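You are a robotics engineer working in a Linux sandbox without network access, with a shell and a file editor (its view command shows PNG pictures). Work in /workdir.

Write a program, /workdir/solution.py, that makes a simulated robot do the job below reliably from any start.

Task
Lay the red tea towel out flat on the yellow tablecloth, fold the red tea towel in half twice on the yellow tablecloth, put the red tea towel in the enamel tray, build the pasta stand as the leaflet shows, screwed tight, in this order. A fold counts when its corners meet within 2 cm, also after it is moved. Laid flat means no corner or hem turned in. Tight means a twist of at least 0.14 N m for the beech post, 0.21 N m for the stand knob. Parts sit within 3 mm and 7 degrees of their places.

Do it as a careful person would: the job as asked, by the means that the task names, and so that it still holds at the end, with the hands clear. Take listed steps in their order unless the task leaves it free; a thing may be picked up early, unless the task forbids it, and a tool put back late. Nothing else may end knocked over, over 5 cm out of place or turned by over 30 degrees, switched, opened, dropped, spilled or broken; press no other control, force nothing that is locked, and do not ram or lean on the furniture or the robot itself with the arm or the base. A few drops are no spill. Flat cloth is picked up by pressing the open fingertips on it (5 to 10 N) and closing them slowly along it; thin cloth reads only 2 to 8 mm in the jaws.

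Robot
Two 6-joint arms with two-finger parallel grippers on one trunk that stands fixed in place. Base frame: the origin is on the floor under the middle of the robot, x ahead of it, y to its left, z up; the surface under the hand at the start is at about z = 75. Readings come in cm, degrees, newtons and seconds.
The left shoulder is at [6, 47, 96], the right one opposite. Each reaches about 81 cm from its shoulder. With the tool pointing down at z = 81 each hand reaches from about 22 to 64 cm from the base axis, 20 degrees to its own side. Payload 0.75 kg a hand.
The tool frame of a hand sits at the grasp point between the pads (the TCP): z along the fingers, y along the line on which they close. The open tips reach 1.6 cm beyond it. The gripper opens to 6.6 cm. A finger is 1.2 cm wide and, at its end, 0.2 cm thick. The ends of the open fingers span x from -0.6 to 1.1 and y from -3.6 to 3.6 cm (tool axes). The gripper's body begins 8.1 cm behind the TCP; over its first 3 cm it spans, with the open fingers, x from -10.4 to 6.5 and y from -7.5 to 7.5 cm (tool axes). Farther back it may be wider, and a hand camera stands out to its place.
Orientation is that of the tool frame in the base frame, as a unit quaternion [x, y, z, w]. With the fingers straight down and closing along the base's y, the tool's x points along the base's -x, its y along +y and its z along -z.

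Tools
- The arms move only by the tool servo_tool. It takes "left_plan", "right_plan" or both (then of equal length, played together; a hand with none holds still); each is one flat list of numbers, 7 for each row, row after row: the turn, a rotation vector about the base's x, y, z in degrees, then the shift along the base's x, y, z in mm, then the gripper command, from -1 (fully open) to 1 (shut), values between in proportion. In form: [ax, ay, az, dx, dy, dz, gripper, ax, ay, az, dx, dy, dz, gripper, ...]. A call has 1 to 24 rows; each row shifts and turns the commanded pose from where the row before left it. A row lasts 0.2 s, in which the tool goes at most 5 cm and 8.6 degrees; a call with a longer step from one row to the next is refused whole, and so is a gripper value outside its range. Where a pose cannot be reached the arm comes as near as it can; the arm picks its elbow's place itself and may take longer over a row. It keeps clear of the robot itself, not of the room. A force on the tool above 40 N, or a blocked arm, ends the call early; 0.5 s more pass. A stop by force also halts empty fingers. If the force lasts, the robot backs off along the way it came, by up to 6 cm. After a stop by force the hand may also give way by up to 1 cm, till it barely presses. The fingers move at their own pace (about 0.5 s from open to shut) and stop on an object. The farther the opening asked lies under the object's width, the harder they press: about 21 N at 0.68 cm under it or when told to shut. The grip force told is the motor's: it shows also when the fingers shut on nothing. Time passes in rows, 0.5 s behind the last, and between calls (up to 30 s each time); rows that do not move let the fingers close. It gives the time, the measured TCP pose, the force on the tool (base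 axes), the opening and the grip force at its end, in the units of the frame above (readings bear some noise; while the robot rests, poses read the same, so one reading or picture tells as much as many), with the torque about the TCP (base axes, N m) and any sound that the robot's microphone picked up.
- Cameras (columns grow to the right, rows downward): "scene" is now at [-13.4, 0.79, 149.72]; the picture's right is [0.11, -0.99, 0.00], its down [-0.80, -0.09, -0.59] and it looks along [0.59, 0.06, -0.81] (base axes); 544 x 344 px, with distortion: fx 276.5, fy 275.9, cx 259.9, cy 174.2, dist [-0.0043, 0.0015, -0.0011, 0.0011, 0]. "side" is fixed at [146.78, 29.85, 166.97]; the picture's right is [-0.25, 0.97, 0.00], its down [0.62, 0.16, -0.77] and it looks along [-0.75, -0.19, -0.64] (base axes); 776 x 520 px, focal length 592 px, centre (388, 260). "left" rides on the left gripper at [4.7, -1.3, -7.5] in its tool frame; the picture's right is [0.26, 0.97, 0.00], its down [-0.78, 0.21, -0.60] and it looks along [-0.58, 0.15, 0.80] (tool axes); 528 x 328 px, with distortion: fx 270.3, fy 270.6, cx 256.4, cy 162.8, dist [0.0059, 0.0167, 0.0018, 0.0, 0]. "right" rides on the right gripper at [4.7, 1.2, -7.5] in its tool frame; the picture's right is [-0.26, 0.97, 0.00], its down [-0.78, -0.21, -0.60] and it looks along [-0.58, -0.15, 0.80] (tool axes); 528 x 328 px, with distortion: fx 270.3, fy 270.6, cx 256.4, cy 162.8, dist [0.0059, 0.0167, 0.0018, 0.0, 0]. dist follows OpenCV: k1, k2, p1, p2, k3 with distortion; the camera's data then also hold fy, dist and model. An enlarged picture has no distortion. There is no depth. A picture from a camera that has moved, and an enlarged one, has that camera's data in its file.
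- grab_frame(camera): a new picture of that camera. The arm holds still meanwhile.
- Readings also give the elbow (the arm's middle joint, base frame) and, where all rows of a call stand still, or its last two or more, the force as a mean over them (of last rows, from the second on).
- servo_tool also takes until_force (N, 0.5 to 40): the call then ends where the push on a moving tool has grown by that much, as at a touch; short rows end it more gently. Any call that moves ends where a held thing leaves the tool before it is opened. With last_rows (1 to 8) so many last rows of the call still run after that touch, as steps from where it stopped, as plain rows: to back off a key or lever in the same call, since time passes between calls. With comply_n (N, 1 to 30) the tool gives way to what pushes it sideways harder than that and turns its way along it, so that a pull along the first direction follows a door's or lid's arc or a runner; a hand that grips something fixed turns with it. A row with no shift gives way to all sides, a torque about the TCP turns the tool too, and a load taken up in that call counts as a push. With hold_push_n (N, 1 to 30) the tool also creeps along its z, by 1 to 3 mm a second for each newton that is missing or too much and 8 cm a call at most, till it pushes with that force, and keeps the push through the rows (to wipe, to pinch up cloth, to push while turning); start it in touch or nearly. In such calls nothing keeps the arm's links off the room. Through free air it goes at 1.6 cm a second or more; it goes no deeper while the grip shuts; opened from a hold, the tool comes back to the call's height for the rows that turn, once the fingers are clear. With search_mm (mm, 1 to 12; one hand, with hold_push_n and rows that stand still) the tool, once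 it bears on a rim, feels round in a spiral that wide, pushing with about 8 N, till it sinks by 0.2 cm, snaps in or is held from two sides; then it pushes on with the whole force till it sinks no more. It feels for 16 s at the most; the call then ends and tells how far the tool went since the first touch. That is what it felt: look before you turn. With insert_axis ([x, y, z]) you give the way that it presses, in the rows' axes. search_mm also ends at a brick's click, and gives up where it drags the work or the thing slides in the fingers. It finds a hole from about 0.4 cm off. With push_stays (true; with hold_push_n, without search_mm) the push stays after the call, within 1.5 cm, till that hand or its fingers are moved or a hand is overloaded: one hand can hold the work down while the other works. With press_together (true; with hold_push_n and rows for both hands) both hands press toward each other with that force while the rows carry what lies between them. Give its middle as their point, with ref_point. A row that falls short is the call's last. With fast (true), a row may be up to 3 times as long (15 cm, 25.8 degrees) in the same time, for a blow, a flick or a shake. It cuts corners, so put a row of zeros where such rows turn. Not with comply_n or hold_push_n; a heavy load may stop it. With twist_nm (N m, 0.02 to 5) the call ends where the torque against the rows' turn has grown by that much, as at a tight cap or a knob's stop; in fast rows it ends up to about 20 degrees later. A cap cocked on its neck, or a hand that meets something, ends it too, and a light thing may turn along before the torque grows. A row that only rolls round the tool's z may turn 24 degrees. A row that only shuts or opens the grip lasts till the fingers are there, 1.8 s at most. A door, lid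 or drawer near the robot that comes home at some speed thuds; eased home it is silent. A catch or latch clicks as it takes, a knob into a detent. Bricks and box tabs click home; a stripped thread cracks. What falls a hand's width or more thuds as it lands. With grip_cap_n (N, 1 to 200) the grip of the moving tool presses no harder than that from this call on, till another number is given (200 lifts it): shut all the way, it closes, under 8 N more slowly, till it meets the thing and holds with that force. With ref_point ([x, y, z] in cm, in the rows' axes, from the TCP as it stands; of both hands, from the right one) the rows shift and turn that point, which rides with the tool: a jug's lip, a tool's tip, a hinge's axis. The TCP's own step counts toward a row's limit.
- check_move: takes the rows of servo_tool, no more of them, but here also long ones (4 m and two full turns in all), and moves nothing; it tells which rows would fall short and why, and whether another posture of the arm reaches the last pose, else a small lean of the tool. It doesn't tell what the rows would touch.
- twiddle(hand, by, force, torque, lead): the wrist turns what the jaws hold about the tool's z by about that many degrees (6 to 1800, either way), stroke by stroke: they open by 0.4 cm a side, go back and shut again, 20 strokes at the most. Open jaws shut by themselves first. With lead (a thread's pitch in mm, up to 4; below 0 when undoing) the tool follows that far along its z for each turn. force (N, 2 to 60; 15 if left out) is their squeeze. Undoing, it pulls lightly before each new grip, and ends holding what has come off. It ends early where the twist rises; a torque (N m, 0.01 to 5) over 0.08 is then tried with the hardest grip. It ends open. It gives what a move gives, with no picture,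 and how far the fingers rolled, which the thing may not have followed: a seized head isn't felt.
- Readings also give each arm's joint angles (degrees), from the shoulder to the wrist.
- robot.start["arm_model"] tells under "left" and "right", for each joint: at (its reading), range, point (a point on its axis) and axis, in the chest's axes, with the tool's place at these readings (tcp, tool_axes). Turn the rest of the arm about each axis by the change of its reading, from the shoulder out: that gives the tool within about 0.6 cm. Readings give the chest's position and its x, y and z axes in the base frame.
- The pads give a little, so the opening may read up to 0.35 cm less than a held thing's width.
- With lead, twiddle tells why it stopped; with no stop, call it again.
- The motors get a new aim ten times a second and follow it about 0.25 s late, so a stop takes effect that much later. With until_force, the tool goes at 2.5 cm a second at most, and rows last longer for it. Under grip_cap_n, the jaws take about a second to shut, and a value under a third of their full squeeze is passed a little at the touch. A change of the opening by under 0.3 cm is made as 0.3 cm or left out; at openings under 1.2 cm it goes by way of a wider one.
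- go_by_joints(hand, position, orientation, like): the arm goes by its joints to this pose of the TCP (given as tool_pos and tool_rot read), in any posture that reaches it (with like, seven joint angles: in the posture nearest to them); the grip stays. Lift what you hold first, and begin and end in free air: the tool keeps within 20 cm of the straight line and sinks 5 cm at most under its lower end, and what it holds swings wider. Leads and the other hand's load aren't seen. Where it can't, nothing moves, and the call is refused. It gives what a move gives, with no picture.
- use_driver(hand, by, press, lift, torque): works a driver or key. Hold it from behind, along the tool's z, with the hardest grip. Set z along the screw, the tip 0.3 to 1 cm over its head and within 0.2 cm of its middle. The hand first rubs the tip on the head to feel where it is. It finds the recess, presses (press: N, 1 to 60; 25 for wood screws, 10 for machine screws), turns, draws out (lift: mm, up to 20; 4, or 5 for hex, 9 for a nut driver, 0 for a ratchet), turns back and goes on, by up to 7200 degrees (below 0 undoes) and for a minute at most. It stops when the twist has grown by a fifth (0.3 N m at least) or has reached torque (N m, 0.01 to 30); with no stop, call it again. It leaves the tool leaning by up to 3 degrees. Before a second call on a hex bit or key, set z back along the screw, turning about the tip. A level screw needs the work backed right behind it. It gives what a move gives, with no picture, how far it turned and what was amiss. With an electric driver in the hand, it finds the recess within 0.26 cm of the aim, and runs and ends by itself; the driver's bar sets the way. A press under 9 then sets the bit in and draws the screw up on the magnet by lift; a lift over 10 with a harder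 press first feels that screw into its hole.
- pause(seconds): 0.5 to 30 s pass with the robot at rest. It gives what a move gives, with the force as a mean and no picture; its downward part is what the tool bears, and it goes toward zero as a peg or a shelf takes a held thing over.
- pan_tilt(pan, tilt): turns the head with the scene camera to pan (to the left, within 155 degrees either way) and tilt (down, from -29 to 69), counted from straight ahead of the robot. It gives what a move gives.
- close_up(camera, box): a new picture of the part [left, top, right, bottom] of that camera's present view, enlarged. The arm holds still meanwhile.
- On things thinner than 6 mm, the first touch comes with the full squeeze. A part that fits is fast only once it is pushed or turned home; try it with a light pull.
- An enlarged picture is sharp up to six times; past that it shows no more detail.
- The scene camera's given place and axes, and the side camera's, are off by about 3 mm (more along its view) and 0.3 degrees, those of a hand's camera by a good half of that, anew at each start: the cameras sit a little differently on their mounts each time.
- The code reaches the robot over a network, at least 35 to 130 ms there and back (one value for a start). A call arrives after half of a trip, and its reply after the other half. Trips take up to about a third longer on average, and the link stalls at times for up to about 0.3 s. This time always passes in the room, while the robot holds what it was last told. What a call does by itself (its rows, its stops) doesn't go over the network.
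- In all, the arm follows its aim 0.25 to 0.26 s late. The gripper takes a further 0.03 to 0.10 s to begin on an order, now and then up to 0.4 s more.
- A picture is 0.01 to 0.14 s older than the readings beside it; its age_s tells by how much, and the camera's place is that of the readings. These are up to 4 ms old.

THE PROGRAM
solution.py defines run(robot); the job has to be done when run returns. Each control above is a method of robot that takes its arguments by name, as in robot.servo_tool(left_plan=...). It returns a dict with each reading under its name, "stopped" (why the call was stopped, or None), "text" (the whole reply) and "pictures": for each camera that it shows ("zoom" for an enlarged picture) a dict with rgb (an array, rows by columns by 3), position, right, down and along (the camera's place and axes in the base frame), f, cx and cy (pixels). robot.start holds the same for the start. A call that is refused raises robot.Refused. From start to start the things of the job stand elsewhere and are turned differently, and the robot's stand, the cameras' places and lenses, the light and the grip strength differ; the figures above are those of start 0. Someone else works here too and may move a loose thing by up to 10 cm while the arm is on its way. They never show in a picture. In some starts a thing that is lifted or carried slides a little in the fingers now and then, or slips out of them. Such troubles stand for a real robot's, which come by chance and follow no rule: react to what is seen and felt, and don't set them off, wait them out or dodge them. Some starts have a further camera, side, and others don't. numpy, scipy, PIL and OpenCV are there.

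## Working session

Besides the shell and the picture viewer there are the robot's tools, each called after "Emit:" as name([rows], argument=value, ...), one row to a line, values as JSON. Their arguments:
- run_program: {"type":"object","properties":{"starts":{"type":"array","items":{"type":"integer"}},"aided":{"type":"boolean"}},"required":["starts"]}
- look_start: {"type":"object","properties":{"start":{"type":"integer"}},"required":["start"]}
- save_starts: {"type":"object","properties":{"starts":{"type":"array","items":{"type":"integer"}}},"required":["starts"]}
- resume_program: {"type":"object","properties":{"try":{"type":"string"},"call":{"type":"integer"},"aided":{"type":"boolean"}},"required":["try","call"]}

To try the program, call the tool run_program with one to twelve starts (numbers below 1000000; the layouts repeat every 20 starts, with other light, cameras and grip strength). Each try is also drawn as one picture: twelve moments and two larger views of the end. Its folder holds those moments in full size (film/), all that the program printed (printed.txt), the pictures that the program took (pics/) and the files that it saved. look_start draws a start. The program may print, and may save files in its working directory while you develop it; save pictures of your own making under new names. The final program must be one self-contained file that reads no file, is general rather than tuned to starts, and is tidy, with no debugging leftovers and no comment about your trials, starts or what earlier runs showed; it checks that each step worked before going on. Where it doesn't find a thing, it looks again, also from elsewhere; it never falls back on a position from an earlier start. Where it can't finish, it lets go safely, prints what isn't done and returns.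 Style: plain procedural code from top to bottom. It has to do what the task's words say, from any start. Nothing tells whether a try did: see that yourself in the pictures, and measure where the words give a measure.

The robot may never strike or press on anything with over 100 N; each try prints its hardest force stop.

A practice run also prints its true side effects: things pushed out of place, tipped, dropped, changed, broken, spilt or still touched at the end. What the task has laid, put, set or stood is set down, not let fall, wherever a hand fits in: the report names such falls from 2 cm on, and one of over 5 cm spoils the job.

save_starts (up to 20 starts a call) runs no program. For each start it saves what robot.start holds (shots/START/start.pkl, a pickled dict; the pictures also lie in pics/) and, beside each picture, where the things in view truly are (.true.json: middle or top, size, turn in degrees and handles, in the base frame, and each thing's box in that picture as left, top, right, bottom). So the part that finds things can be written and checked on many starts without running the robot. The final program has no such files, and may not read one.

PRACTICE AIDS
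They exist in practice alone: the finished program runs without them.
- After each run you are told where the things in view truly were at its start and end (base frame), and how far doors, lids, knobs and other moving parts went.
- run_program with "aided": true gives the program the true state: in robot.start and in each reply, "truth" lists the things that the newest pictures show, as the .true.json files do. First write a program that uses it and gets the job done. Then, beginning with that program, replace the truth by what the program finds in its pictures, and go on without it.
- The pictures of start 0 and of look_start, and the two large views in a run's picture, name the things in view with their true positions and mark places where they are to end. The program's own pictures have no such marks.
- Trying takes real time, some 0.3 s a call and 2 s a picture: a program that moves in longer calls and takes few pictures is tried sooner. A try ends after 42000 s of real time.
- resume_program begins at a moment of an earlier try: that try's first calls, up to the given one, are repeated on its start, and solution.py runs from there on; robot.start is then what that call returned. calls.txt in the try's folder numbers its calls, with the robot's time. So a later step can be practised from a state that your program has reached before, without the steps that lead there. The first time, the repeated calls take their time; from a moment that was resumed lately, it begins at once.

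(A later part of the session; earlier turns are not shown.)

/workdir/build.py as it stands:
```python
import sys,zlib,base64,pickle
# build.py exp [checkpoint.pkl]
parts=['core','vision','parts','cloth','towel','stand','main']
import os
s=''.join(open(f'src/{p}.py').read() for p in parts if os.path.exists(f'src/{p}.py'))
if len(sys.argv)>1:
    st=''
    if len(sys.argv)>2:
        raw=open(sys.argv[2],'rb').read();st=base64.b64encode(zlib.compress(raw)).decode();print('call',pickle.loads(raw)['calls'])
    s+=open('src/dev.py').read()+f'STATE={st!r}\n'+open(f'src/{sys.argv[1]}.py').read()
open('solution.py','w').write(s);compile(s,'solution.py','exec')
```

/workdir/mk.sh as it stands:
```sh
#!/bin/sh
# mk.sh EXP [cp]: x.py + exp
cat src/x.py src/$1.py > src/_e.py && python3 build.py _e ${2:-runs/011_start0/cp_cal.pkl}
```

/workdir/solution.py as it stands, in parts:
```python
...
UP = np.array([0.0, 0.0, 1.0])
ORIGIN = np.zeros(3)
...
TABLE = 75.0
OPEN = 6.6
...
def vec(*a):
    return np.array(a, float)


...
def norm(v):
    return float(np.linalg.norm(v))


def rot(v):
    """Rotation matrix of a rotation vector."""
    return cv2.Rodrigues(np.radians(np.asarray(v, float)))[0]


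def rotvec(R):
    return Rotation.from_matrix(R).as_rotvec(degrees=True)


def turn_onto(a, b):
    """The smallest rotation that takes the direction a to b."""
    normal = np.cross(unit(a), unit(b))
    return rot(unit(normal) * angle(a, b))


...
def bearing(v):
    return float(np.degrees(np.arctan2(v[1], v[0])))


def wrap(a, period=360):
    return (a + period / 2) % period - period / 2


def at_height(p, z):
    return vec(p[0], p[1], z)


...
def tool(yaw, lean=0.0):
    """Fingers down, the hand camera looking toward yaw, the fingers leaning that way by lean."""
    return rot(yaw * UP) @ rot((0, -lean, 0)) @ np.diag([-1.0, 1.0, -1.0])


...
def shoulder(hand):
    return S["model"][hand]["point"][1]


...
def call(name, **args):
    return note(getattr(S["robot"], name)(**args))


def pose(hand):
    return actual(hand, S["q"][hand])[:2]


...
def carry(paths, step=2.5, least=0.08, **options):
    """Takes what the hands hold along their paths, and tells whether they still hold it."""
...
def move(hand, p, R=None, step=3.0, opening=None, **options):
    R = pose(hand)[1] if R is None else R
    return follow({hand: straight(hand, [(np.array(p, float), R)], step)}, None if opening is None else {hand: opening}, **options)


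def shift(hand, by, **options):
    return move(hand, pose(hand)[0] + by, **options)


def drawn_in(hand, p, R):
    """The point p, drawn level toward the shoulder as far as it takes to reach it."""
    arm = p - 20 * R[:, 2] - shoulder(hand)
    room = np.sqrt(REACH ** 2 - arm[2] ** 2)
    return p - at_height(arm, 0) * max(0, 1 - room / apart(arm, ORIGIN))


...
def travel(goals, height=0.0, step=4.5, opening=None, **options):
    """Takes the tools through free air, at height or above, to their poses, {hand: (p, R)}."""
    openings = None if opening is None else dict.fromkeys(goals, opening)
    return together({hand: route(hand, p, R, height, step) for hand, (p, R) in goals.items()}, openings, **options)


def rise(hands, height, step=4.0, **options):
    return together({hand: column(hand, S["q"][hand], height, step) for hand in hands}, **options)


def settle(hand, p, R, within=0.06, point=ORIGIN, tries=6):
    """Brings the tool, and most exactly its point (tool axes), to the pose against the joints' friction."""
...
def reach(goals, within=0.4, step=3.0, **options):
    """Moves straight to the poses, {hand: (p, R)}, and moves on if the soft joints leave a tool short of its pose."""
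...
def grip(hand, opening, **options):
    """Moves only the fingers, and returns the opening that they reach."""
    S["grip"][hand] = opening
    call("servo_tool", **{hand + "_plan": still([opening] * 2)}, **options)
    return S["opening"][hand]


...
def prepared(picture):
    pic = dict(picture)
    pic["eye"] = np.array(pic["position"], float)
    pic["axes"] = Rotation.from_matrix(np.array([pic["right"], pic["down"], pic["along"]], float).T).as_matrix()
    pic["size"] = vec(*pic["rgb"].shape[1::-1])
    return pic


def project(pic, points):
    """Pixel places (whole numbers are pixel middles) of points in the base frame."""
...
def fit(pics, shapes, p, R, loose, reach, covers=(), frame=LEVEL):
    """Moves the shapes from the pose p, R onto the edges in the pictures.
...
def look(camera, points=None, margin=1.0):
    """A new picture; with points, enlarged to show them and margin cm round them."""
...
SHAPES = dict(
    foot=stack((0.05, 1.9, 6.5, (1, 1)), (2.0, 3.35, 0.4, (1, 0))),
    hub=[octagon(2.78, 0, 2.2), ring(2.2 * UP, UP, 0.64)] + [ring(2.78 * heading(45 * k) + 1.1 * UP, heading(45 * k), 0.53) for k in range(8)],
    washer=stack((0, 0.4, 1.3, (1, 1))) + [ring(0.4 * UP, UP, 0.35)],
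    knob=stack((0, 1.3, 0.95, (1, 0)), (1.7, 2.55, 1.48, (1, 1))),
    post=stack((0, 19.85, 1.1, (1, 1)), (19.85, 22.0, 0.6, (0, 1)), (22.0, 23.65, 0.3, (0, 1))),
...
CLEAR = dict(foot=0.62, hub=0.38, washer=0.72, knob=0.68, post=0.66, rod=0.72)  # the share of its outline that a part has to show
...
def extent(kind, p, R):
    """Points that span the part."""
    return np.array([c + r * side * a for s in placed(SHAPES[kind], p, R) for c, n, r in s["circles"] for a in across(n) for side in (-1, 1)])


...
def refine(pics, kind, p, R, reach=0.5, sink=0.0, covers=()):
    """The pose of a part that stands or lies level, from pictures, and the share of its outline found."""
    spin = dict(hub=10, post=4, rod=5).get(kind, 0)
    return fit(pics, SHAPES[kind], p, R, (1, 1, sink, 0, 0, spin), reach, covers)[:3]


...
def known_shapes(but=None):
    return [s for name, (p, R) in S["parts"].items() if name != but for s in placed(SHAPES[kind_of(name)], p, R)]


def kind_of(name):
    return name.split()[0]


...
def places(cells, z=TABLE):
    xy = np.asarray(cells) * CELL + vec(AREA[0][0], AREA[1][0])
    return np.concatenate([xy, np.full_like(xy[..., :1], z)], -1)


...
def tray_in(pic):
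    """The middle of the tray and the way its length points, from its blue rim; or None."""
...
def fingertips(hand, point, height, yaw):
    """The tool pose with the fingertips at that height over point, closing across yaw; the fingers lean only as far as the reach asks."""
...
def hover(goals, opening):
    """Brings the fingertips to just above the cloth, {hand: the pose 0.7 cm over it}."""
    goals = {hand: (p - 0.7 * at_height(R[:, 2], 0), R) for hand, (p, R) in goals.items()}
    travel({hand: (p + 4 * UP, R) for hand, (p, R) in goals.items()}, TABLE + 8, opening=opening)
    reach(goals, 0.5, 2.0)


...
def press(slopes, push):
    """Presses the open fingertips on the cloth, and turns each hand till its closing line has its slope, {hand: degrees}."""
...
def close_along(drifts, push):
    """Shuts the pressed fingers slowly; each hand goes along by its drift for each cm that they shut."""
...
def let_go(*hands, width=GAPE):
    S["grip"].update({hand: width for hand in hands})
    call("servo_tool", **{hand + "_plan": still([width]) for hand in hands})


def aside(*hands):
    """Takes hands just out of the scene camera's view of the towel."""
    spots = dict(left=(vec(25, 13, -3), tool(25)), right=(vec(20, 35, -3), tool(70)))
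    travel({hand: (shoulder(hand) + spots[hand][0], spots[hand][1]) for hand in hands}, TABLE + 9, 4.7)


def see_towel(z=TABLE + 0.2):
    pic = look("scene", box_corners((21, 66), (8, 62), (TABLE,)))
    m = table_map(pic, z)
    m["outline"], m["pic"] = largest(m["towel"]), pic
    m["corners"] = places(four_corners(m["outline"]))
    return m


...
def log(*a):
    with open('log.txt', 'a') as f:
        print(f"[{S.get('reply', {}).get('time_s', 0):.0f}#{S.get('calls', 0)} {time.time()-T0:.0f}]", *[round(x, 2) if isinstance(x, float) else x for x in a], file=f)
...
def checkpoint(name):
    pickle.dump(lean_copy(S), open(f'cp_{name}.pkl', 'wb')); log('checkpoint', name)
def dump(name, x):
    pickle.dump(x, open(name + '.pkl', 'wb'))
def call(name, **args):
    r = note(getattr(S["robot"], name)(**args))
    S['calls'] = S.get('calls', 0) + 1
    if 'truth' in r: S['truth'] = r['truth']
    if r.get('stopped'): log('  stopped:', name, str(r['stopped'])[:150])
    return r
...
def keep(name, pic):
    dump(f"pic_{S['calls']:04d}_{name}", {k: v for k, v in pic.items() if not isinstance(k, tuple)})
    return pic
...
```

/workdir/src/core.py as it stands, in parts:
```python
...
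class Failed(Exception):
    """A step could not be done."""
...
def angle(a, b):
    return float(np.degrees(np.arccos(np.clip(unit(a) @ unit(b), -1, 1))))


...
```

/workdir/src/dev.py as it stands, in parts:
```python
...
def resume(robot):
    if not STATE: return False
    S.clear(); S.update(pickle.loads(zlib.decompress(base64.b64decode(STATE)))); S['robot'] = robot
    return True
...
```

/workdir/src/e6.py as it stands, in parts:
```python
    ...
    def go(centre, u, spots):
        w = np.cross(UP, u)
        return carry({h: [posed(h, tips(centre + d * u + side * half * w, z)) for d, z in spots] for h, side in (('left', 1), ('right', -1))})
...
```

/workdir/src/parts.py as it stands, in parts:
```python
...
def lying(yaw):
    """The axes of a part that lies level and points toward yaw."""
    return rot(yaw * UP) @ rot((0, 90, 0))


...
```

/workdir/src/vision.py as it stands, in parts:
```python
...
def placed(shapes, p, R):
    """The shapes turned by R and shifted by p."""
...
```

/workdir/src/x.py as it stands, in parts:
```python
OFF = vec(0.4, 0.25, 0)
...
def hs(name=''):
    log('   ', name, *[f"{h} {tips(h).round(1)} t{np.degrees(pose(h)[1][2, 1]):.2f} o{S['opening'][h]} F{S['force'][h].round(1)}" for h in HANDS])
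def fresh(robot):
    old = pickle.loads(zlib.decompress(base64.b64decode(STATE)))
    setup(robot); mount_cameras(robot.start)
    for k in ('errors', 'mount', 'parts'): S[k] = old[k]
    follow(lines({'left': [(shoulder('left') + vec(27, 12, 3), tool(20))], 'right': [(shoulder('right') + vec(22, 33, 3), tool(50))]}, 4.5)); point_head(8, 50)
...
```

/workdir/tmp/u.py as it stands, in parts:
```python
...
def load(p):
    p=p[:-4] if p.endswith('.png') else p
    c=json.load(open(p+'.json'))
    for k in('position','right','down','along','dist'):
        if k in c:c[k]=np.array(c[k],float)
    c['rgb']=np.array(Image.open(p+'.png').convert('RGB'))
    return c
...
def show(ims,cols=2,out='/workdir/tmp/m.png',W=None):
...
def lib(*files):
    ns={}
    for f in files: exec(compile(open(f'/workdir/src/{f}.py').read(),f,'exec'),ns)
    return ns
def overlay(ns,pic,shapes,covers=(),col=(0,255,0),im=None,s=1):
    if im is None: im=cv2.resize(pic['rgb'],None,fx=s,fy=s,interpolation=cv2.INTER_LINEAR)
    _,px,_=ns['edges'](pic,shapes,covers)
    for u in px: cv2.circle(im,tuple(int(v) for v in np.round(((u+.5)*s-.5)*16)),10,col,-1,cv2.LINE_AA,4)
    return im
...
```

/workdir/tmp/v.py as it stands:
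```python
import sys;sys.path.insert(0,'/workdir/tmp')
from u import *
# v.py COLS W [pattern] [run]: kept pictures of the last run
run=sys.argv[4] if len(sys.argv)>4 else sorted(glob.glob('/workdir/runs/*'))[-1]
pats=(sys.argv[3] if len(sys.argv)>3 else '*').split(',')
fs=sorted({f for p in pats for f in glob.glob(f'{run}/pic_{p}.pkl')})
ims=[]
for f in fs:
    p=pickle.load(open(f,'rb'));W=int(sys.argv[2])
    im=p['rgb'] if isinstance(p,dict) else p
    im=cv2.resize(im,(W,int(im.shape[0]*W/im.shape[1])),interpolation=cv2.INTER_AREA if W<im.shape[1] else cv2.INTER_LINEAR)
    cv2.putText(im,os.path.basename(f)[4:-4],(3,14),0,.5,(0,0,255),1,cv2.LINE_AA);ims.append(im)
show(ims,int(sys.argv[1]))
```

View /workdir/start0/pics/000_right.png

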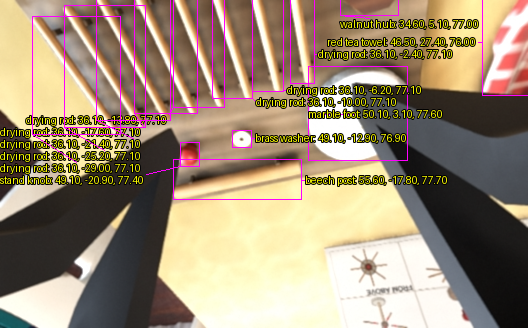

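```bash
cd /workdir && cat > src/stand.py <<'E'


# ---------------------------------------------------------------- handling the parts

def spot(hand, name, reach=0.7):
    """Corrects the place of a part by a picture of the hand's camera, and tells whether it is there."""
    kind, (p, R) = kind_of(name), S["parts"][name]
    pic = keep(kind, look(hand, extent(kind, p, R), 2.5))
    p, R, share = refine([pic], kind, p, R, reach, covers=known_shapes(name))
    log('spot', name, p, p - S["parts"][name][0], rotvec(R @ S["parts"][name][1].T), share)
    if share > 0.8 * CLEAR[kind]:
        S["parts"][name] = p, R
    return share > 0.8 * CLEAR[kind]


def take(hand, name, grasp, opening, within=0.1):
    """Picks a part up; grasp gives the tool's pose for the part's."""
    p, R = grasp(*S["parts"][name])
    travel({hand: (drawn_in(hand, p - 7 * R[:, 2], R), R)}, TABLE + 11, opening=OPEN)
    spot(hand, name)
    p, R = grasp(*S["parts"][name])
    move(hand, p - 3 * R[:, 2], R, opening=opening)
    settle(hand, p - 3 * R[:, 2], R, 0.2, tries=2)
    move(hand, p, R, step=1.2)
    settle(hand, p, R, within, tries=3)
    (here, axes), (at, turned) = pose(hand), S["parts"].pop(name)
    log('take', name, axes.T @ (here - p), rotvec(axes @ R.T), S["force"][hand])
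    S["held"][hand] = name, R.T @ (at - p) + axes.T @ (p - here) * (1, 0, 1), R.T @ turned
    return grip(hand, 0)


def held_pose(hand):
    (p, R), (_, at, turned) = pose(hand), S["held"][hand]
    return p + R @ at, R @ turned


def holding_at(hand, p, R):
    """The tool pose that brings the held part to p, turned as the tool is at R."""
    return p - R @ S["held"][hand][1], R


def release(hand, by=1.6):
    """Opens the fingers and draws them back."""
    S["parts"][S["held"][hand][0]] = held_pose(hand)
    del S["held"][hand]
    grip(hand, min(S["opening"][hand] + by, OPEN))
    shift(hand, -5 * pose(hand)[1][:, 2], step=1.5, rest=0)


def set_down(hand, p, R):
    """Lowers the held part till it stands at p, and lets go."""
    goal = holding_at(hand, p, R)[0]
    reach({hand: (goal + 0.8 * UP, R)}, 0.3, 1.5)
    for _ in range(4):
        before = pose(hand)[0][2]
        shift(hand, min(goal[2] - before, -0.3) * UP, step=0.5)
        log('  down', pose(hand)[0] - goal, S["force"][hand])
        if pose(hand)[0][2] < goal[2] + 0.06 or pose(hand)[0][2] > before - 0.08:
            break
    release(hand)


def outward(hand, p):
    return bearing(p - shoulder(hand))


def move_foot(goal):
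    """Lifts the foot by its stud to where the left hand can work straight down on it."""
    take("left", "foot", lambda p, R: fingertips("left", p, p[2] + 2.2 - TABLE, outward("left", p)), 3)
    p, R = pose("left")
    reach({"left": (p + 1.2 * UP, R)}, 0.3, 0.6)
    hs('lifted')
    R = rot(wrap(outward("left", goal) - outward("left", p)) * UP) @ R
    move("left", holding_at("left", at_height(goal, p[2] - 2.4), R)[0], R, step=1.5)
    hs('moved')
    set_down("left", goal, R)


def fit_held(hand, cameras, loose, reach=0.6):
    """Corrects how the part lies in the hand by pictures of it."""
    name, (p, R) = S["held"][hand][0], held_pose(hand)
    kind, (here, axes) = kind_of(name), pose(hand)
    pics = [keep('held_' + camera, look(camera, extent(kind, p, R), 1.5)) for camera in cameras]
    p, R, share, _ = fit(pics, SHAPES[kind], p, R, loose, reach, known_shapes(), axes)
    log('held', name, axes.T @ (p - here), S["held"][hand][1], axes.T @ R[:, 2], share)
    if share > 0.6 * CLEAR[kind]:
        S["held"][hand] = name, axes.T @ (p - here), axes.T @ R
    return share > 0.6 * CLEAR[kind]


def fetch_post():
    """The right hand picks the post up by its lower end and passes its top to the left hand."""
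    take("right", "post", lambda p, R: (p + 5.5 * R[:, 2] + 0.3 * UP, tool(bearing(R[:, 2]), -15)), 4.5)
    rise(["right"], TABLE + 12, 2.5)
    meeting = shoulder("right") + vec(30, 49, -6)
    way = outward("right", meeting)
    travel({"right": (meeting, tool(way, 40))}, TABLE + 16, 3.5)
    hs('shown')
    fit_held("right", ["scene"], (0.3, 0.1, 0.3, 0.5, 4, 0.5))

    def top(back):
        p, R = held_pose("right")
        return p + (18.9 + back) * R[:, 2], turn_onto(UP, R[:, 2]) @ tool(way - 90)

    travel({"left": top(9)}, TABLE + 30, opening=OPEN)
    fit_held("right", ["left", "scene"], (0.4, 0.4, 0.4, 2, 3, 2))
    move("left", *top(3), opening=4.5)
    settle("left", *top(3), 0.2, tries=2)
    move("left", *top(0), step=1.2)
    settle("left", *top(0), 0.07)
    (p, R), (here, axes) = held_pose("right"), pose("left")
    S["held"]["left"] = "post", axes.T @ (p - here), axes.T @ R
    log('handed', S["held"]["left"][1], S["held"]["left"][2][:, 2], grip("left", 0))
    hs('both')
    release("right", 2.5)
    del S["parts"]["post"]
E
cat >> src/x.py <<'E'
def tp(name):
    for o in S['truth']:
        if name in o['name']: log('   true', o['name'], np.array(o['centre']) + OFF, {k: v for k, v in o.items() if k not in ('name', 'centre', 'size', 'box')})
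def sz(name, p, r=15):
    try:
        c = prepared(call('grab_frame', camera='side')['pictures']['side']) if 'side' not in S['lens'] else S['lens']['side']
        S['lens']['side'] = c; u = project(c, p); w = max(r * c['f'] / norm(p - c['eye']), 44)
        dump(f"pic_{S['calls']+1:04d}_{name}_s", call('close_up', camera='side', box=[int(u[0] - 1.49 * w), int(u[1] - w), int(u[0] + 1.49 * w), int(u[1] + w)])['pictures']['zoom']['rgb'])
    except Exception as e: log(e)
def text(r): log('   |', ' '.join(l for l in r['text'].split('\n') if not any(k in l for k in ('_tool_', 'elbow', 'joint', 'chest', 'head pan', 'time_s', 'right_')))[:600])
E
cat > src/s1.py <<'E'

def run(robot):
    fresh(robot); S['held'] = {}
    m = see_towel(); tray = tray_in(m['pic']); c = places(np.argwhere(m['towel']).mean(0))
    hover({'left': fingertips('left', c, 1.2, -30)}, OPEN); press({'left': 0}, 7); close_along({'left': ORIGIN}, 7); hs('p')
    t = tray[0]
    carry({'left': [fingertips('left', p, h, -10) for p, h in ((c, 5), (c, 27), (t, 27), (t, 4))]}, 3.5); let_go('left'); rise(['left'], TABLE + 15)
    checkpoint('towel')
    move_foot(vec(43, 20.5, TABLE)); aside('left'); sz('foot', vec(43, 20, 78)); tp('foot'); log(S['parts']['foot'][0]); checkpoint('foot')
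    fetch_post(); sz('post', vec(38, 5, 98), 25); tp('post'); checkpoint('handed')
    f = S['parts']['foot'][0]; R = tool(outward('left', f))
    travel({'left': holding_at('left', f + 5 * UP, R)}, TABLE + 28, 3)
    fit_held('left', ['left', 'scene'], (0.3, 0.3, 0.3, 2, 2, 0.1)); spot('left', 'foot'); sz('over', f + 10 * UP, 20); tp('post'); log(held_pose('left')[0]); checkpoint('over')
E
./mk.sh s1 && cat > tmp/dry.py <<'E'
# dry run of solution.py against a kinematic stand-in (reach check only)
import sys,pickle,numpy as np,os
os.chdir('/tmp');ns={};exec(compile(open('/workdir/solution.py').read(),'s','exec'),ns)
st=pickle.load(open('/workdir/shots/0/start.pkl','rb'))
class R: start=st
ns['setup'](R);ns['mount_cameras'](st)
S=ns['S'];old=pickle.load(open('/workdir/runs/011_start0/cp_cal.pkl','rb'))
for k in ('errors','mount','parts'): S[k]=old[k]
S['held']={}
VERB=1
def follow_(ways,openings=None,rest=1,free=True,**o):
    for h,w in ways.items():
        w=np.array([S['q'][h],*w]);S['q'][h]=w[-1]
        if len(w)>4 and VERB:print(h,len(w),'maxstep',abs(np.diff(w,axis=0)).max().round(0),'lo',w.min(0).round(0),'hi',w.max(0).round(0),ns['tips'](h).round(1))
    return dict(stopped=None)
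ns['follow']=follow_
for k in ('log','hs','sz','tp','checkpoint','text'): ns[k]=lambda *a,**k:None
ns['spot']=ns['fit_held']=lambda *a,**k:True
ns['grip']=lambda *a,**k:1.0
globals().update(ns)
E
cat > tmp/d1.py <<'E'
exec(open('/workdir/tmp/dry.py').read())
move_foot(vec(43,20.5,75)); fetch_post()
f = S['parts']['foot'][0]; R = tool(outward('left', f))
travel({'left': holding_at('left', f + 5 * UP, R)}, TABLE + 28, 3)
E
python3 tmp/d1.py
```

```text
call 52
left 11 maxstep 5.0 lo [29.  1. 49.  0. 68. -2.] hi [44. 50. 89.  3. 91. 29.] [49.5  4.3 84.9]
left 14 maxstep 8.0 lo [36. 25. 45.  2. 36. -3.] hi [ 44.  58. 105.   3.  65.  -1.] [43.  20.5 79.5]
left 5 maxstep 2.0 lo [ 36.  21. 106.   3.  32.  -3.] hi [ 36.  28. 107.   3.  39.  -3.] [42.2 21.1 82.1]
right 10 maxstep 8.0 lo [29. 29. 43.  0. 75. 54.] hi [ 54.  55.  55.  15.  96. 116.] [ 56.1 -12.3  83.3]
right 6 maxstep 3.0 lo [ 31.  57.  35.  14.  69. 116.] hi [ 31.  63.  42.  15.  81. 119.] [ 56.  -10.5  85.5]
right 22 maxstep 7.0 lo [31. 25. 35.  1. 21. -1.] hi [ 58.  57.  94.  14.  85. 120.] [36.4  2.6 88.6]
left 10 maxstep 9.0 lo [29.  8. 54.  3. 39. -3.] hi [ 36.  27. 107.  38.  98.   1.] [ 42.1  12.6 106.9]
right 5 maxstep 2.0 lo [58. 17. 94.  1. 21. -1.] hi [ 58.  26. 100.   1.  24.  -1.] [34.7 -0.1 92.4]
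left 10 maxstep 6.0 lo [35. 18. 65.  3. 82. -2.] hi [35. 27. 78. 38. 90.  0.] [42.7 20.7 97.3]
```

Emit:
run_program(starts=[0], aided=true)

```text
start 0: the program ran to its end; ended at 115 s after 73 calls; force stops 0; side effects: none; picture: runs/038_start0/film.png
truly, at the start (base frame, cm): red tea towel middle [46.5, 27.4, 76.0], its own corners [[29.7, 34.5, 75.1], [28.4, 21.3, 75.1], [63.8, 21.8, 75.1], [61.5, 36.3, 75.1]], 51% lying open; yellow tablecloth top [58.6, 16.1, 75.0], turned -90.0 degrees; towel tray top [39.6, 48.6, 75.4], turned -75.0 degrees; marble foot middle [50.1, 3.1, 77.6], turned -90.0 degrees; walnut hub middle [34.6, 5.1, 77.0], turned -90.0 degrees; brass washer middle [49.1, -12.9, 76.9], turned -90.0 degrees; drying rod middle [36.1, -2.4, 77.1], turned -90.0 degrees; drying rod middle [36.1, -6.2, 77.1], turned -90.0 degrees; drying rod middle [36.1, -10.0, 77.1], turned -90.0 degrees; drying rod middle [36.1, -13.8, 77.1], turned -90.0 degrees; drying rod middle [36.1, -17.6, 77.1], turned -90.0 degrees; drying rod middle [36.1, -21.4, 77.1], turned -90.0 degrees; drying rod middle [36.1, -25.2, 77.1], turned -90.0 degrees; drying rod middle [36.1, -29.0, 77.1], turned -90.0 degrees; beech post middle [55.6, -17.8, 77.7], turned 0.0 degrees; stand knob middle [49.1, -20.9, 77.4], turned -90.0 degrees
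truly, at the end (base frame, cm): red tea towel middle [39.1, 46.5, 78.1], its own corners [[37.5, 51.9, 75.5], [33.5, 44.3, 75.5], [46.5, 45.6, 75.5], [40.7, 50.4, 75.5]], 21% lying open; yellow tablecloth top [58.6, 16.1, 75.0], turned -90.0 degrees; towel tray top [39.6, 48.6, 75.4], turned -75.0 degrees; marble foot middle [42.9, 19.8, 76.7], turned -79.0 degrees; walnut hub middle [34.3, 5.4, 77.0], turned -90.0 degrees; brass washer middle [49.0, -12.5, 76.9], turned -90.0 degrees; drying rod middle [36.0, -2.0, 78.0], turned -95.0 degrees; drying rod middle [35.9, -5.8, 77.1], turned -89.0 degrees; drying rod middle [35.9, -9.6, 77.1], turned -89.0 degrees; drying rod middle [36.0, -13.4, 77.1], turned -89.0 degrees; drying rod middle [36.0, -17.2, 77.1], turned -89.0 degrees; drying rod middle [36.1, -21.0, 77.1], turned -89.0 degrees; drying rod middle [36.1, -24.8, 77.1], turned -89.0 degrees; drying rod middle [36.2, -28.6, 77.1], turned -89.0 degrees; beech post middle [43.9, 3.5, 78.1], turned 176.0 degrees; stand knob middle [49.1, -20.4, 77.4], turned -89.0 degrees
```

```bash
cd /workdir && r=$(ls -d runs/* | tail -1) && cat $r/log.txt | cut -c1-260 && python3 tmp/v.py 4 330
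```

```text
[10#7 26]     bear left [46.9 27.7 75.2] t0.02 o6.59 F[-1.2  0.6  4.5] right [ 27.7 -14.5  97.8] t1.00 o6.59 F[4.6 6.  1.5]
[12#8 34]     bear left [46.9 27.7 75.2] t0.04 o6.59 F[-1.8  1.1 10.3] right [ 27.7 -14.5  97.8] t1.00 o6.59 F[4.3 6.  1.1]
[21#9 106]     bear left [47.2 27.8 75.1] t0.22 o0.72 F[1.5 1.7 9.8] right [ 27.7 -14.5  97.8] t1.01 o6.59 F[4.5 6.1 1.5]
[21#9 106]     p left [47.2 27.8 75.1] t0.22 o0.72 F[1.5 1.7 9.8] right [ 27.7 -14.5  97.8] t1.01 o6.59 F[4.5 6.1 1.5]
[30#13 158] checkpoint towel
[34#15 167] spot foot [50.54  3.39 75.9 ] [ 0.01  0.08 -0.  ] [-0.  0. -0.] 0.95
[42#22 192] take foot [-0.24  0.05 -0.1 ] [-0.38 -0.46  0.05] [ 5.5 -4.  10.1]
[46#25 211]     lifted left [50.8  3.2 79.4] t0.11 o0.72 F[-6.6  6.5 -9.1] right [ 27.7 -14.5  97.8] t0.99 o6.59 F[4.1 5.5 1.2]
[50#26 230]   stopped: servo_tool stopped in row 14 (left hand): the arm was blocked; the commanded pose is now the measured one
[50#26 230]     moved left [42.  20.6 77.3] t-0.11 o0.72 F[-5.7  4.7 -3.5] right [ 27.6 -14.4  97.8] t1.24 o6.59 F[-0.8 -1.6 -0.9]
[54#30 240]   down [-0.03 -0.16  0.44] [ 1.1 -1.3 -5.3]
[55#31 242]   down [-0.17 -0.05  0.06] [ 1.5 -1.2 -3.4]
[61#36 257]    true marble foot [43.3  20.05 76.7 ] {'yaw': -79.0, 'tilt': 0, 'foot_top_z': [75.0, 78.4]}
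[61#36 257] [42.87 20.38 75.06]
[61#36 257] checkpoint foot
[68#39 269] spot post [55.76 -5.25 77.7 ] [-0.31  0.49  0.  ] [-0.  -0.   0.7] 0.94
[77#46 282] take post [-0.04  0.   -0.03] [-0.24  0.07  0.17] [-9.1 -6.4  1. ]
[88#50 314]     shown left [30.7 59.5 92.2] t0.01 o2.3 F[5.6 2.9 0. ] right [36.7  2.4 89.3] t1.34 o1.94 F[2.9 3.2 1.2]
[88#51 315] held post [5.17 0.02 1.91] [5.28 0.   1.74] [-0.97  0.   -0.22] 0.23
[92#54 332] held post [5.02 0.19 1.98] [5.28 0.   1.74] [-0.96  0.   -0.27] 0.24
[109#65 376] handed [-0.03 -0.51 18.79] [ 0.02  0.02 -1.  ] 0.0
[109#65 376]     both left [40.2  8.3 97.2] t-37.24 o0.0 F[-0.9  0.4 -2.3] right [36.2  1.8 87.3] t1.48 o1.76 F[-0.9 -1.5 -3. ]
[112#68 390]    true beech post [44.3   3.75 78.1 ] {'yaw': 176.0, 'tilt': 93, 'foot_top_z': [76.0, 80.3]}
[112#68 390] checkpoint handed
[115#71 395] held post [-0.05 -0.01 18.8 ] [-0.03 -0.51 18.79] [ 0.01  0.02 -1.  ] 0.04
[115#72 396] spot foot [43.17 20.04 75.06] [ 0.3  -0.34 -0.  ] [0. 0. 0.] 0.91
[115#73 397]    true beech post [44.3   3.75 78.1 ] {'yaw': 176.0, 'tilt': 93, 'foot_top_z': [76.0, 80.3]}
[115#73 397] [42.59 20.75 79.88]
[115#73 397] checkpoint over
```

View /workdir/tmp/m.png

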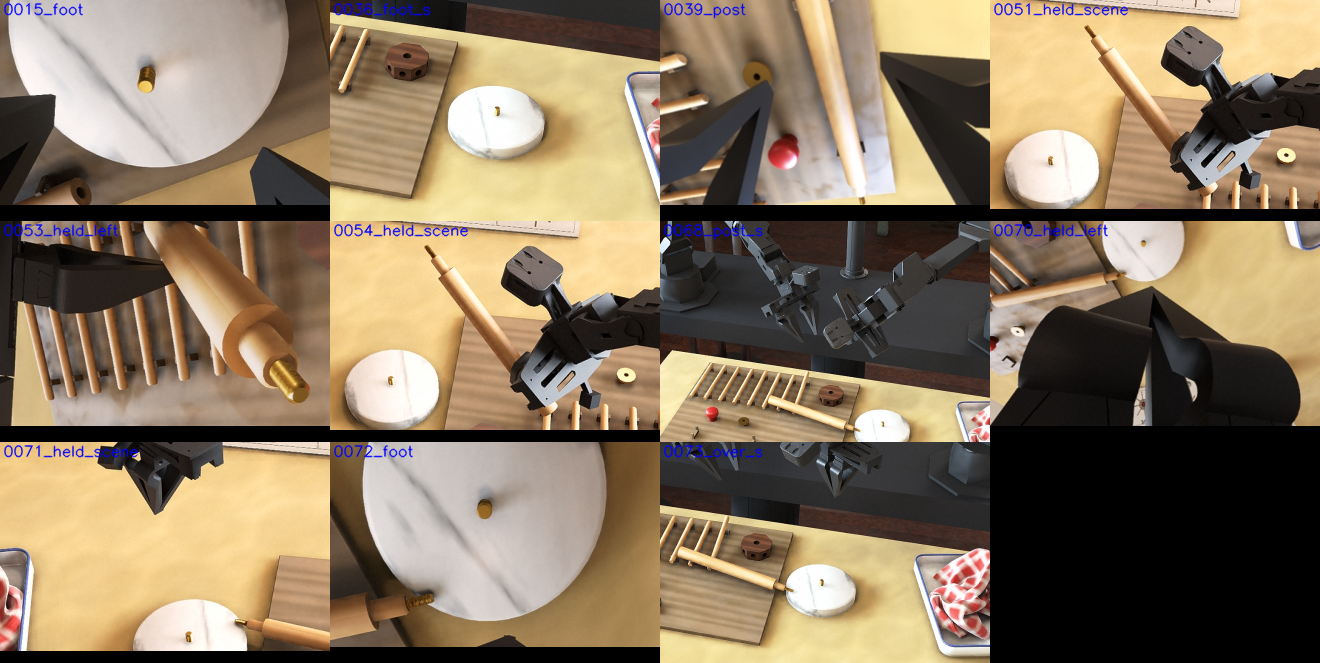

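```bash
cd /workdir
cat > tmp/t14.py <<'E'
import sys;sys.path.insert(0,'/workdir/tmp')
from u import *
ns=lib('core','vision','parts');globals().update(ns)
run='runs/038_start0/'
cp=pickle.load(open(run+'cp_foot.pkl','rb'));S.update(cp)
pics=[pickle.load(open(run+f,'rb')) for f in('pic_0053_held_left.pkl','pic_0054_held_scene.pkl','pic_0051_held_scene.pkl')]
R=tool(bearing(vec(30,49,0)),40);tipsr=vec(36.7,2.4,89.3);p=tipsr-R@vec(.35,0,1.6)
P=p+R@vec(5.28,0,1.74);A=R@tool(-90,-15).T@lying(-90)
ims=[overlay(ns,q,placed(SHAPES['post'],P,A)) for q in pics[:2]]
best=[]
for d in range(-30,31,4):
    T=R@rot((0,d,0))@R.T
    g=p+R@vec(0,0,.3)
    r=fit(pics[:2],SHAPES['post'],g+T@(P-g),T@A,(.6,.3,.6,1,4,1),.8,(),R)
    best.append((r[2],d,r));
s,d,r=max(best,key=lambda b:b[0]);print(s,d,R.T@(r[0]-p),R.T@r[1][:,2],R.T@A[:,2],angle(r[1][:,2],A[:,2]))
ims=[overlay(ns,q,placed(SHAPES['post'],r[0],r[1]),col=(0,0,255),im=i) for q,i in zip(pics,ims)]
show(ims,2,W=600)
E
python3 tmp/t14.py; grep -n "" runs/038_start0/calls.txt | sed -n '22,31p'
```

```text
0.5394495412844037 18 [5.29438293 0.13097258 0.24043064] [-0.99987599  0.00586695  0.01461453] [-9.65925826e-01  8.87314087e-17 -2.58819045e-01] 15.840870652348087
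22:22 42.0 s servo_tool
23:23 43.2 s servo_tool
24:24 44.8 s servo_tool
25:25 46.0 s servo_tool
26:26 49.6 s servo_tool
27:27 50.8 s servo_tool
28:28 51.8 s servo_tool
29:29 52.8 s servo_tool
30:30 54.2 s servo_tool
31:31 55.2 s servo_tool
```

View /workdir/tmp/m.png

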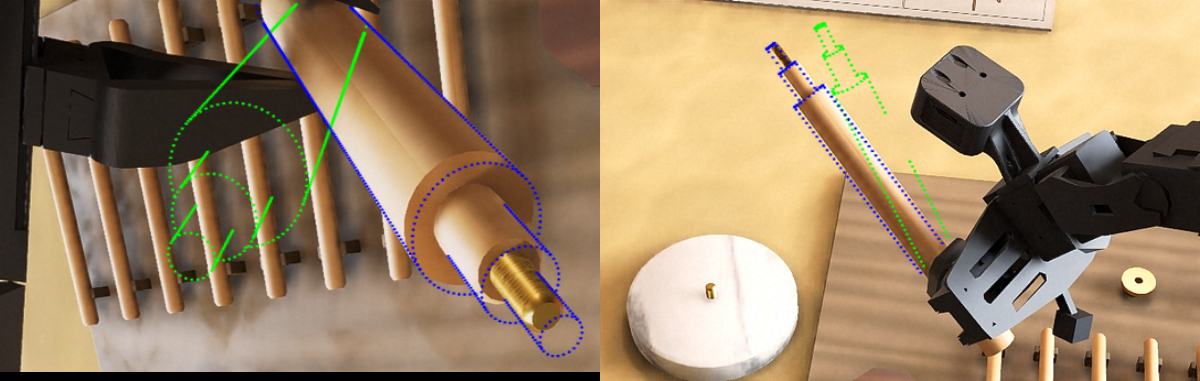

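```bash
cd /workdir && cat >> tmp/t14.py <<'E'
for use in ([0],[1],[0,1]):
    q=r
    for k in range(3):
        q=fit([pics[i] for i in use],SHAPES['post'],q[0],q[1],(.6,.6,.6,3,3,3),.5,(),R)
    print(use,q[2],R.T@(q[0]-p),R.T@q[1][:,2],(q[0]+23.65*q[1][:,2]).round(2))
ims=[overlay(ns,k,placed(SHAPES['post'],q[0],q[1]),col=(0,0,255)) for k in pics[:2]]
show(ims,2,W=600)
E
python3 tmp/t14.py
```

```text
0.5394495412844037 18 [5.29438293 0.13097258 0.24043064] [-0.99987599  0.00586695  0.01461453] [-9.65925826e-01  8.87314087e-17 -2.58819045e-01] 15.840870652348087
[0] 0.6578313253012048 [4.75555772 0.0169825  0.41536907] [-0.99982053  0.01850017 -0.0040814 ] [ 43.58  14.51 102.65]
[1] 0.8666666666666667 [5.33588642 0.07164953 0.14616087] [-0.99930536 -0.0130975   0.03488927] [ 44.15  14.11 101.77]
[0, 1] 0.6746323529411765 [ 5.33274987 -0.00923236  0.43522368] [-0.99981056  0.01896112 -0.00439654] [ 43.36  14.13 102.27]
```

View /workdir/tmp/m.png

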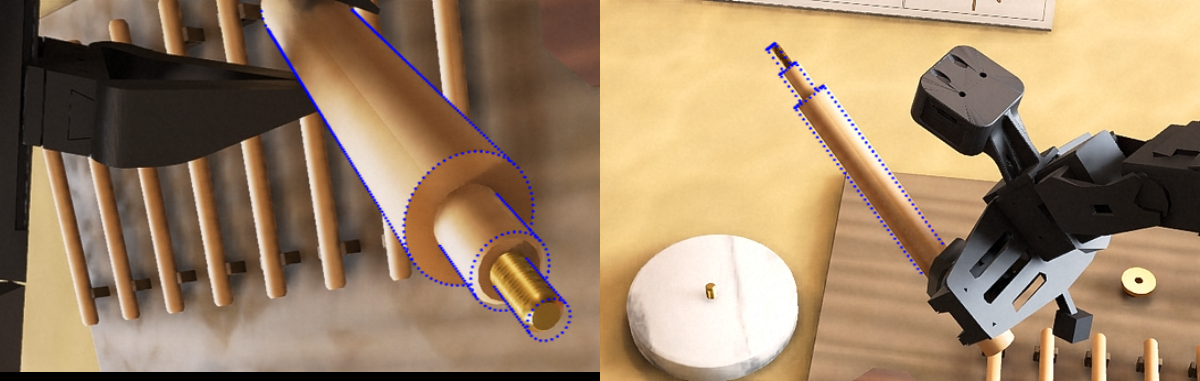

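```bash
cd /workdir && python3 - <<'E'
s=open('src/stand.py').read()
a=s.index('def move_foot');
s=s[:a]+'''def move_foot(goal):
    """Lifts the foot by its stud to where the left hand can work straight down on it."""
    take("left", "foot", lambda p, R: fingertips("left", p, p[2] + 2.2 - TABLE, outward("left", p)), 3)
    p, R = pose("left")
    hs('gripped')
    for k in range(3):
        move("left", p + min(1.2 * k + 1.2, 2.6) * UP, R, step=0.8)
        hs('lifted'); sz('lift', p - 2 * UP, 8); tp('foot'); tp('hub')
    R1 = rot(wrap(outward("left", goal) - outward("left", p)) * UP) @ R
    p1 = holding_at("left", goal + 2.6 * UP, R1)[0]
    p = pose("left")[0]
    for k in (0.5, 1):
        text(move("left", at_height(p + k * (p1 - p), p[2]), rot(k * rotvec(R1 @ R.T)) @ R, step=1.5))
        hs('moved'); sz('lift', pose('left')[0] - 2 * UP, 8); tp('foot'); tp('hub')
    set_down("left", goal, R1)


def fit_held(hand, cameras, loose, swings=(0,)):
    """Corrects how the part lies in the hand by pictures of it; it may have swung round the closing line by one of swings."""
    name, (p, R) = S["held"][hand][0], held_pose(hand)
    kind, (here, axes) = kind_of(name), pose(hand)
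    pics = [keep('held_' + camera, look(camera, extent(kind, p, R), 1.5 + 0.2 * max(swings))) for camera in cameras]
    turns = [rot(swing * axes[:, 1]) for swing in swings]
    p, R, share, _ = max((fit(pics, SHAPES[kind], here + T @ (p - here), T @ R, loose, 0.7, known_shapes(), axes) for T in turns), key=lambda f: f[2])
    p, R, share, _ = fit(pics, SHAPES[kind], p, R, loose, 0.3, known_shapes(), axes)
    log('held', name, axes.T @ (p - here), S["held"][hand][1], axes.T @ R[:, 2], share)
    if share > 0.6 * CLEAR[kind]:
        S["held"][hand] = name, axes.T @ (p - here), axes.T @ R
    return share > 0.6 * CLEAR[kind]


def need(done, what):
    if not done:
        raise Failed(what)


def fetch_post():
    """The right hand picks the post up by its lower half and passes its top to the left hand."""
    take("right", "post", lambda p, R: (p + 7.5 * R[:, 2] + 0.3 * UP, tool(bearing(R[:, 2]))), 4.5)
    rise(["right"], TABLE + 12, 2.5)
    meeting = shoulder("right") + vec(29, 46, -6)
    way = outward("right", meeting)
    travel({"right": (meeting, tool(way, 45))}, TABLE + 16, 3.5)
    need(fit_held("right", ["scene"], (0.5, 0.1, 0.2, 0.5, 3, 0.5), range(-8, 21, 4)), "the post is not in the right hand")

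    def top(back):
        p, R = held_pose("right")
        return p + (18.9 + back) * R[:, 2], turn_onto(UP, R[:, 2]) @ tool(way - 90)

    travel({"left": top(9)}, TABLE + 30, opening=OPEN)
    need(fit_held("right", ["left", "scene"], (0.4, 0.4, 0.4, 2, 3, 2), (-3, 0, 3)), "the left hand does not see the post")
    move("left", *top(3), opening=4.5)
    settle("left", *top(3), 0.2, tries=2)
    move("left", *top(0), step=1.2)
    settle("left", *top(0), 0.07)
    (p, R), (here, axes) = held_pose("right"), pose("left")
    S["held"]["left"] = "post", axes.T @ (p - here), axes.T @ R
    log('handed', S["held"]["left"][1], S["held"]["left"][2][:, 2], grip("left", 0))
    need(S["opening"]["left"] > 1.6, "the left hand missed the post")
    hs('both')
    release("right", 2.5)
    del S["parts"]["post"]
'''
open('src/stand.py','w').write(s)
E
cat > src/s2.py <<'E'

def run(robot):
    resume(robot)
    move_foot(vec(43, 20.5, TABLE)); aside('left'); sz('foot', vec(43, 20, 78)); tp('foot'); log(S['parts']['foot'][0]); checkpoint('foot')
    fetch_post(); sz('post', vec(38, 5, 98), 25); tp('post'); checkpoint('handed')
    f = S['parts']['foot'][0]; R = tool(outward('left', f))
    travel({'left': holding_at('left', f + 5 * UP, R)}, TABLE + 28, 3)
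    fit_held('left', ['left', 'scene'], (0.3, 0.3, 0.3, 2, 2, 0.1)); spot('left', 'foot'); sz('over', f + 10 * UP, 20); tp('post'); log(held_pose('left')[0]); checkpoint('over')
E
./mk.sh s2 runs/038_start0/cp_towel.pkl && python3 tmp/d1.py | tail -8
```

```text
call 13
left 11 maxstep 5.0 lo [29.  1. 49.  0. 68. -2.] hi [44. 50. 89.  3. 91. 29.] [49.5  4.3 84.9]
left 8 maxstep 8.0 lo [41. 37. 44.  2. 49. -2.] hi [44. 57. 81.  3. 67. -1.] [46.8 11.9 80.7]
left 8 maxstep 4.0 lo [36. 24. 81.  2. 38. -3.] hi [ 41.  37. 105.   3.  49.  -1.] [43.  20.5 80.7]
left 5 maxstep 2.0 lo [ 36.  21. 106.   3.  32.  -3.] hi [ 36.  28. 107.   3.  39.  -3.] [42.2 21.1 82.1]
right 10 maxstep 9.0 lo [33. 29. 35.  0. 88. 54.] hi [ 54.  58.  55.   1.  96. 123.] [ 54.8 -13.8  83.4]Traceback (most recent call last):
  File "/workdir/tmp/d1.py", line 2, in <module>
    move_foot(vec(43,20.5,75)); fetch_post()
                                ~~~~~~~~~~^^
  File "s", line 1278, in fetch_post
  File "s", line 1195, in take
  File "s", line 262, in move
  File "s", line 257, in straight
  File "s", line 239, in lines
Failed: the right arm does not reach [56.0, -13.0, 81.0]
```

Emit:
resume_program(try="038_start0", call=13, aided=true)

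```text
start 0: the program crashed; ended at 71 s after 32 calls; force stops 0; side effects: none; picture: runs/039_start0/film.png
truly, at the start (base frame, cm): red tea towel middle [46.5, 27.4, 76.0], its own corners [[29.7, 34.5, 75.1], [28.4, 21.3, 75.1], [63.8, 21.8, 75.1], [61.5, 36.3, 75.1]], 51% lying open; yellow tablecloth top [58.6, 16.1, 75.0], turned -90.0 degrees; towel tray top [39.6, 48.6, 75.4], turned -75.0 degrees; marble foot middle [50.1, 3.1, 77.6], turned -90.0 degrees; walnut hub middle [34.6, 5.1, 77.0], turned -90.0 degrees; brass washer middle [49.1, -12.9, 76.9], turned -90.0 degrees; drying rod middle [36.1, -2.4, 77.1], turned -90.0 degrees; drying rod middle [36.1, -6.2, 77.1], turned -90.0 degrees; drying rod middle [36.1, -10.0, 77.1], turned -90.0 degrees; drying rod middle [36.1, -13.8, 77.1], turned -90.0 degrees; drying rod middle [36.1, -17.6, 77.1], turned -90.0 degrees; drying rod middle [36.1, -21.4, 77.1], turned -90.0 degrees; drying rod middle [36.1, -25.2, 77.1], turned -90.0 degrees; drying rod middle [36.1, -29.0, 77.1], turned -90.0 degrees; beech post middle [55.6, -17.8, 77.7], turned 0.0 degrees; stand knob middle [49.1, -20.9, 77.4], turned -90.0 degrees
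truly, at the end (base frame, cm): red tea towel middle [39.1, 46.5, 78.1], its own corners [[37.5, 51.9, 75.5], [33.5, 44.3, 75.5], [46.5, 45.6, 75.5], [40.7, 50.4, 75.5]], 21% lying open; yellow tablecloth top [58.6, 16.1, 75.0], turned -90.0 degrees; towel tray top [39.6, 48.6, 75.4], turned -75.0 degrees; marble foot middle [43.2, 19.8, 76.7], turned -81.0 degrees; walnut hub middle [34.0, 5.9, 77.0], turned -89.0 degrees; brass washer middle [48.8, -11.9, 76.9], turned -89.0 degrees; drying rod middle [35.5, -1.5, 77.1], turned -89.0 degrees; drying rod middle [35.6, -5.3, 77.1], turned -89.0 degrees; drying rod middle [35.7, -9.1, 77.1], turned -89.0 degrees; drying rod middle [35.8, -12.9, 77.1], turned -89.0 degrees; drying rod middle [35.8, -16.7, 77.1], turned -89.0 degrees; drying rod middle [35.9, -20.5, 77.1], turned -89.0 degrees; drying rod middle [36.0, -24.3, 77.1], turned -89.0 degrees; drying rod middle [36.1, -28.1, 77.1], turned -89.0 degrees; beech post middle [55.3, -16.5, 77.7], turned 1.0 degrees; stand knob middle [48.9, -19.8, 77.4], turned -89.0 degrees
Traceback (most recent call last):
  File "solution.py", line 1383, in run
    fetch_post(); sz('post', vec(38, 5, 98), 25); tp('post'); checkpoint('handed')
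    ~~~~~~~~~~^^
  File "solution.py", line 1278, in fetch_post
    take("right", "post", lambda p, R: (p + 7.5 * R[:, 2] + 0.3 * UP, tool(bearing(R[:, 2]))), 4.5)
    ~~~~^^^^^^^^^^^^^^^^^^^^^^^^^^^^^^^^^^^^^^^^^^^^^^^^^^^^^^^^^^^^^^^^^^^^^^^^^^^^^^^^^^^^^^^^^^^
  File "solution.py", line 1195, in take
    move(hand, p - 3 * R[:, 2], R, opening=opening)
    ~~~~^^^^^^^^^^^^^^^^^^^^^^^^^^^^^^^^^^^^^^^^^^^
  File "solution.py", line 262, in move
    return follow({hand: straight(hand, [(np.array(p, float), R)], step)}, None if opening is None else {hand: opening}, **options)
                         ~~~~~~~~^^^^^^^^^^^^^^^^^^^^^^^^^^^^^^^^^^^^^^^
  File "solution.py", line 257, in straight
    return lines({hand: poses}, step)[hand]
           ~~~~~^^^^^^^^^^^^^^^^^^^^^
  File "solution.py", line 239, in lines
    raise Failed(f"the {hand} arm does not reach {np.round(p + by).tolist()}")
<run_path>.Failed: the right arm does not reach [56.0, -12.0, 81.0]
```

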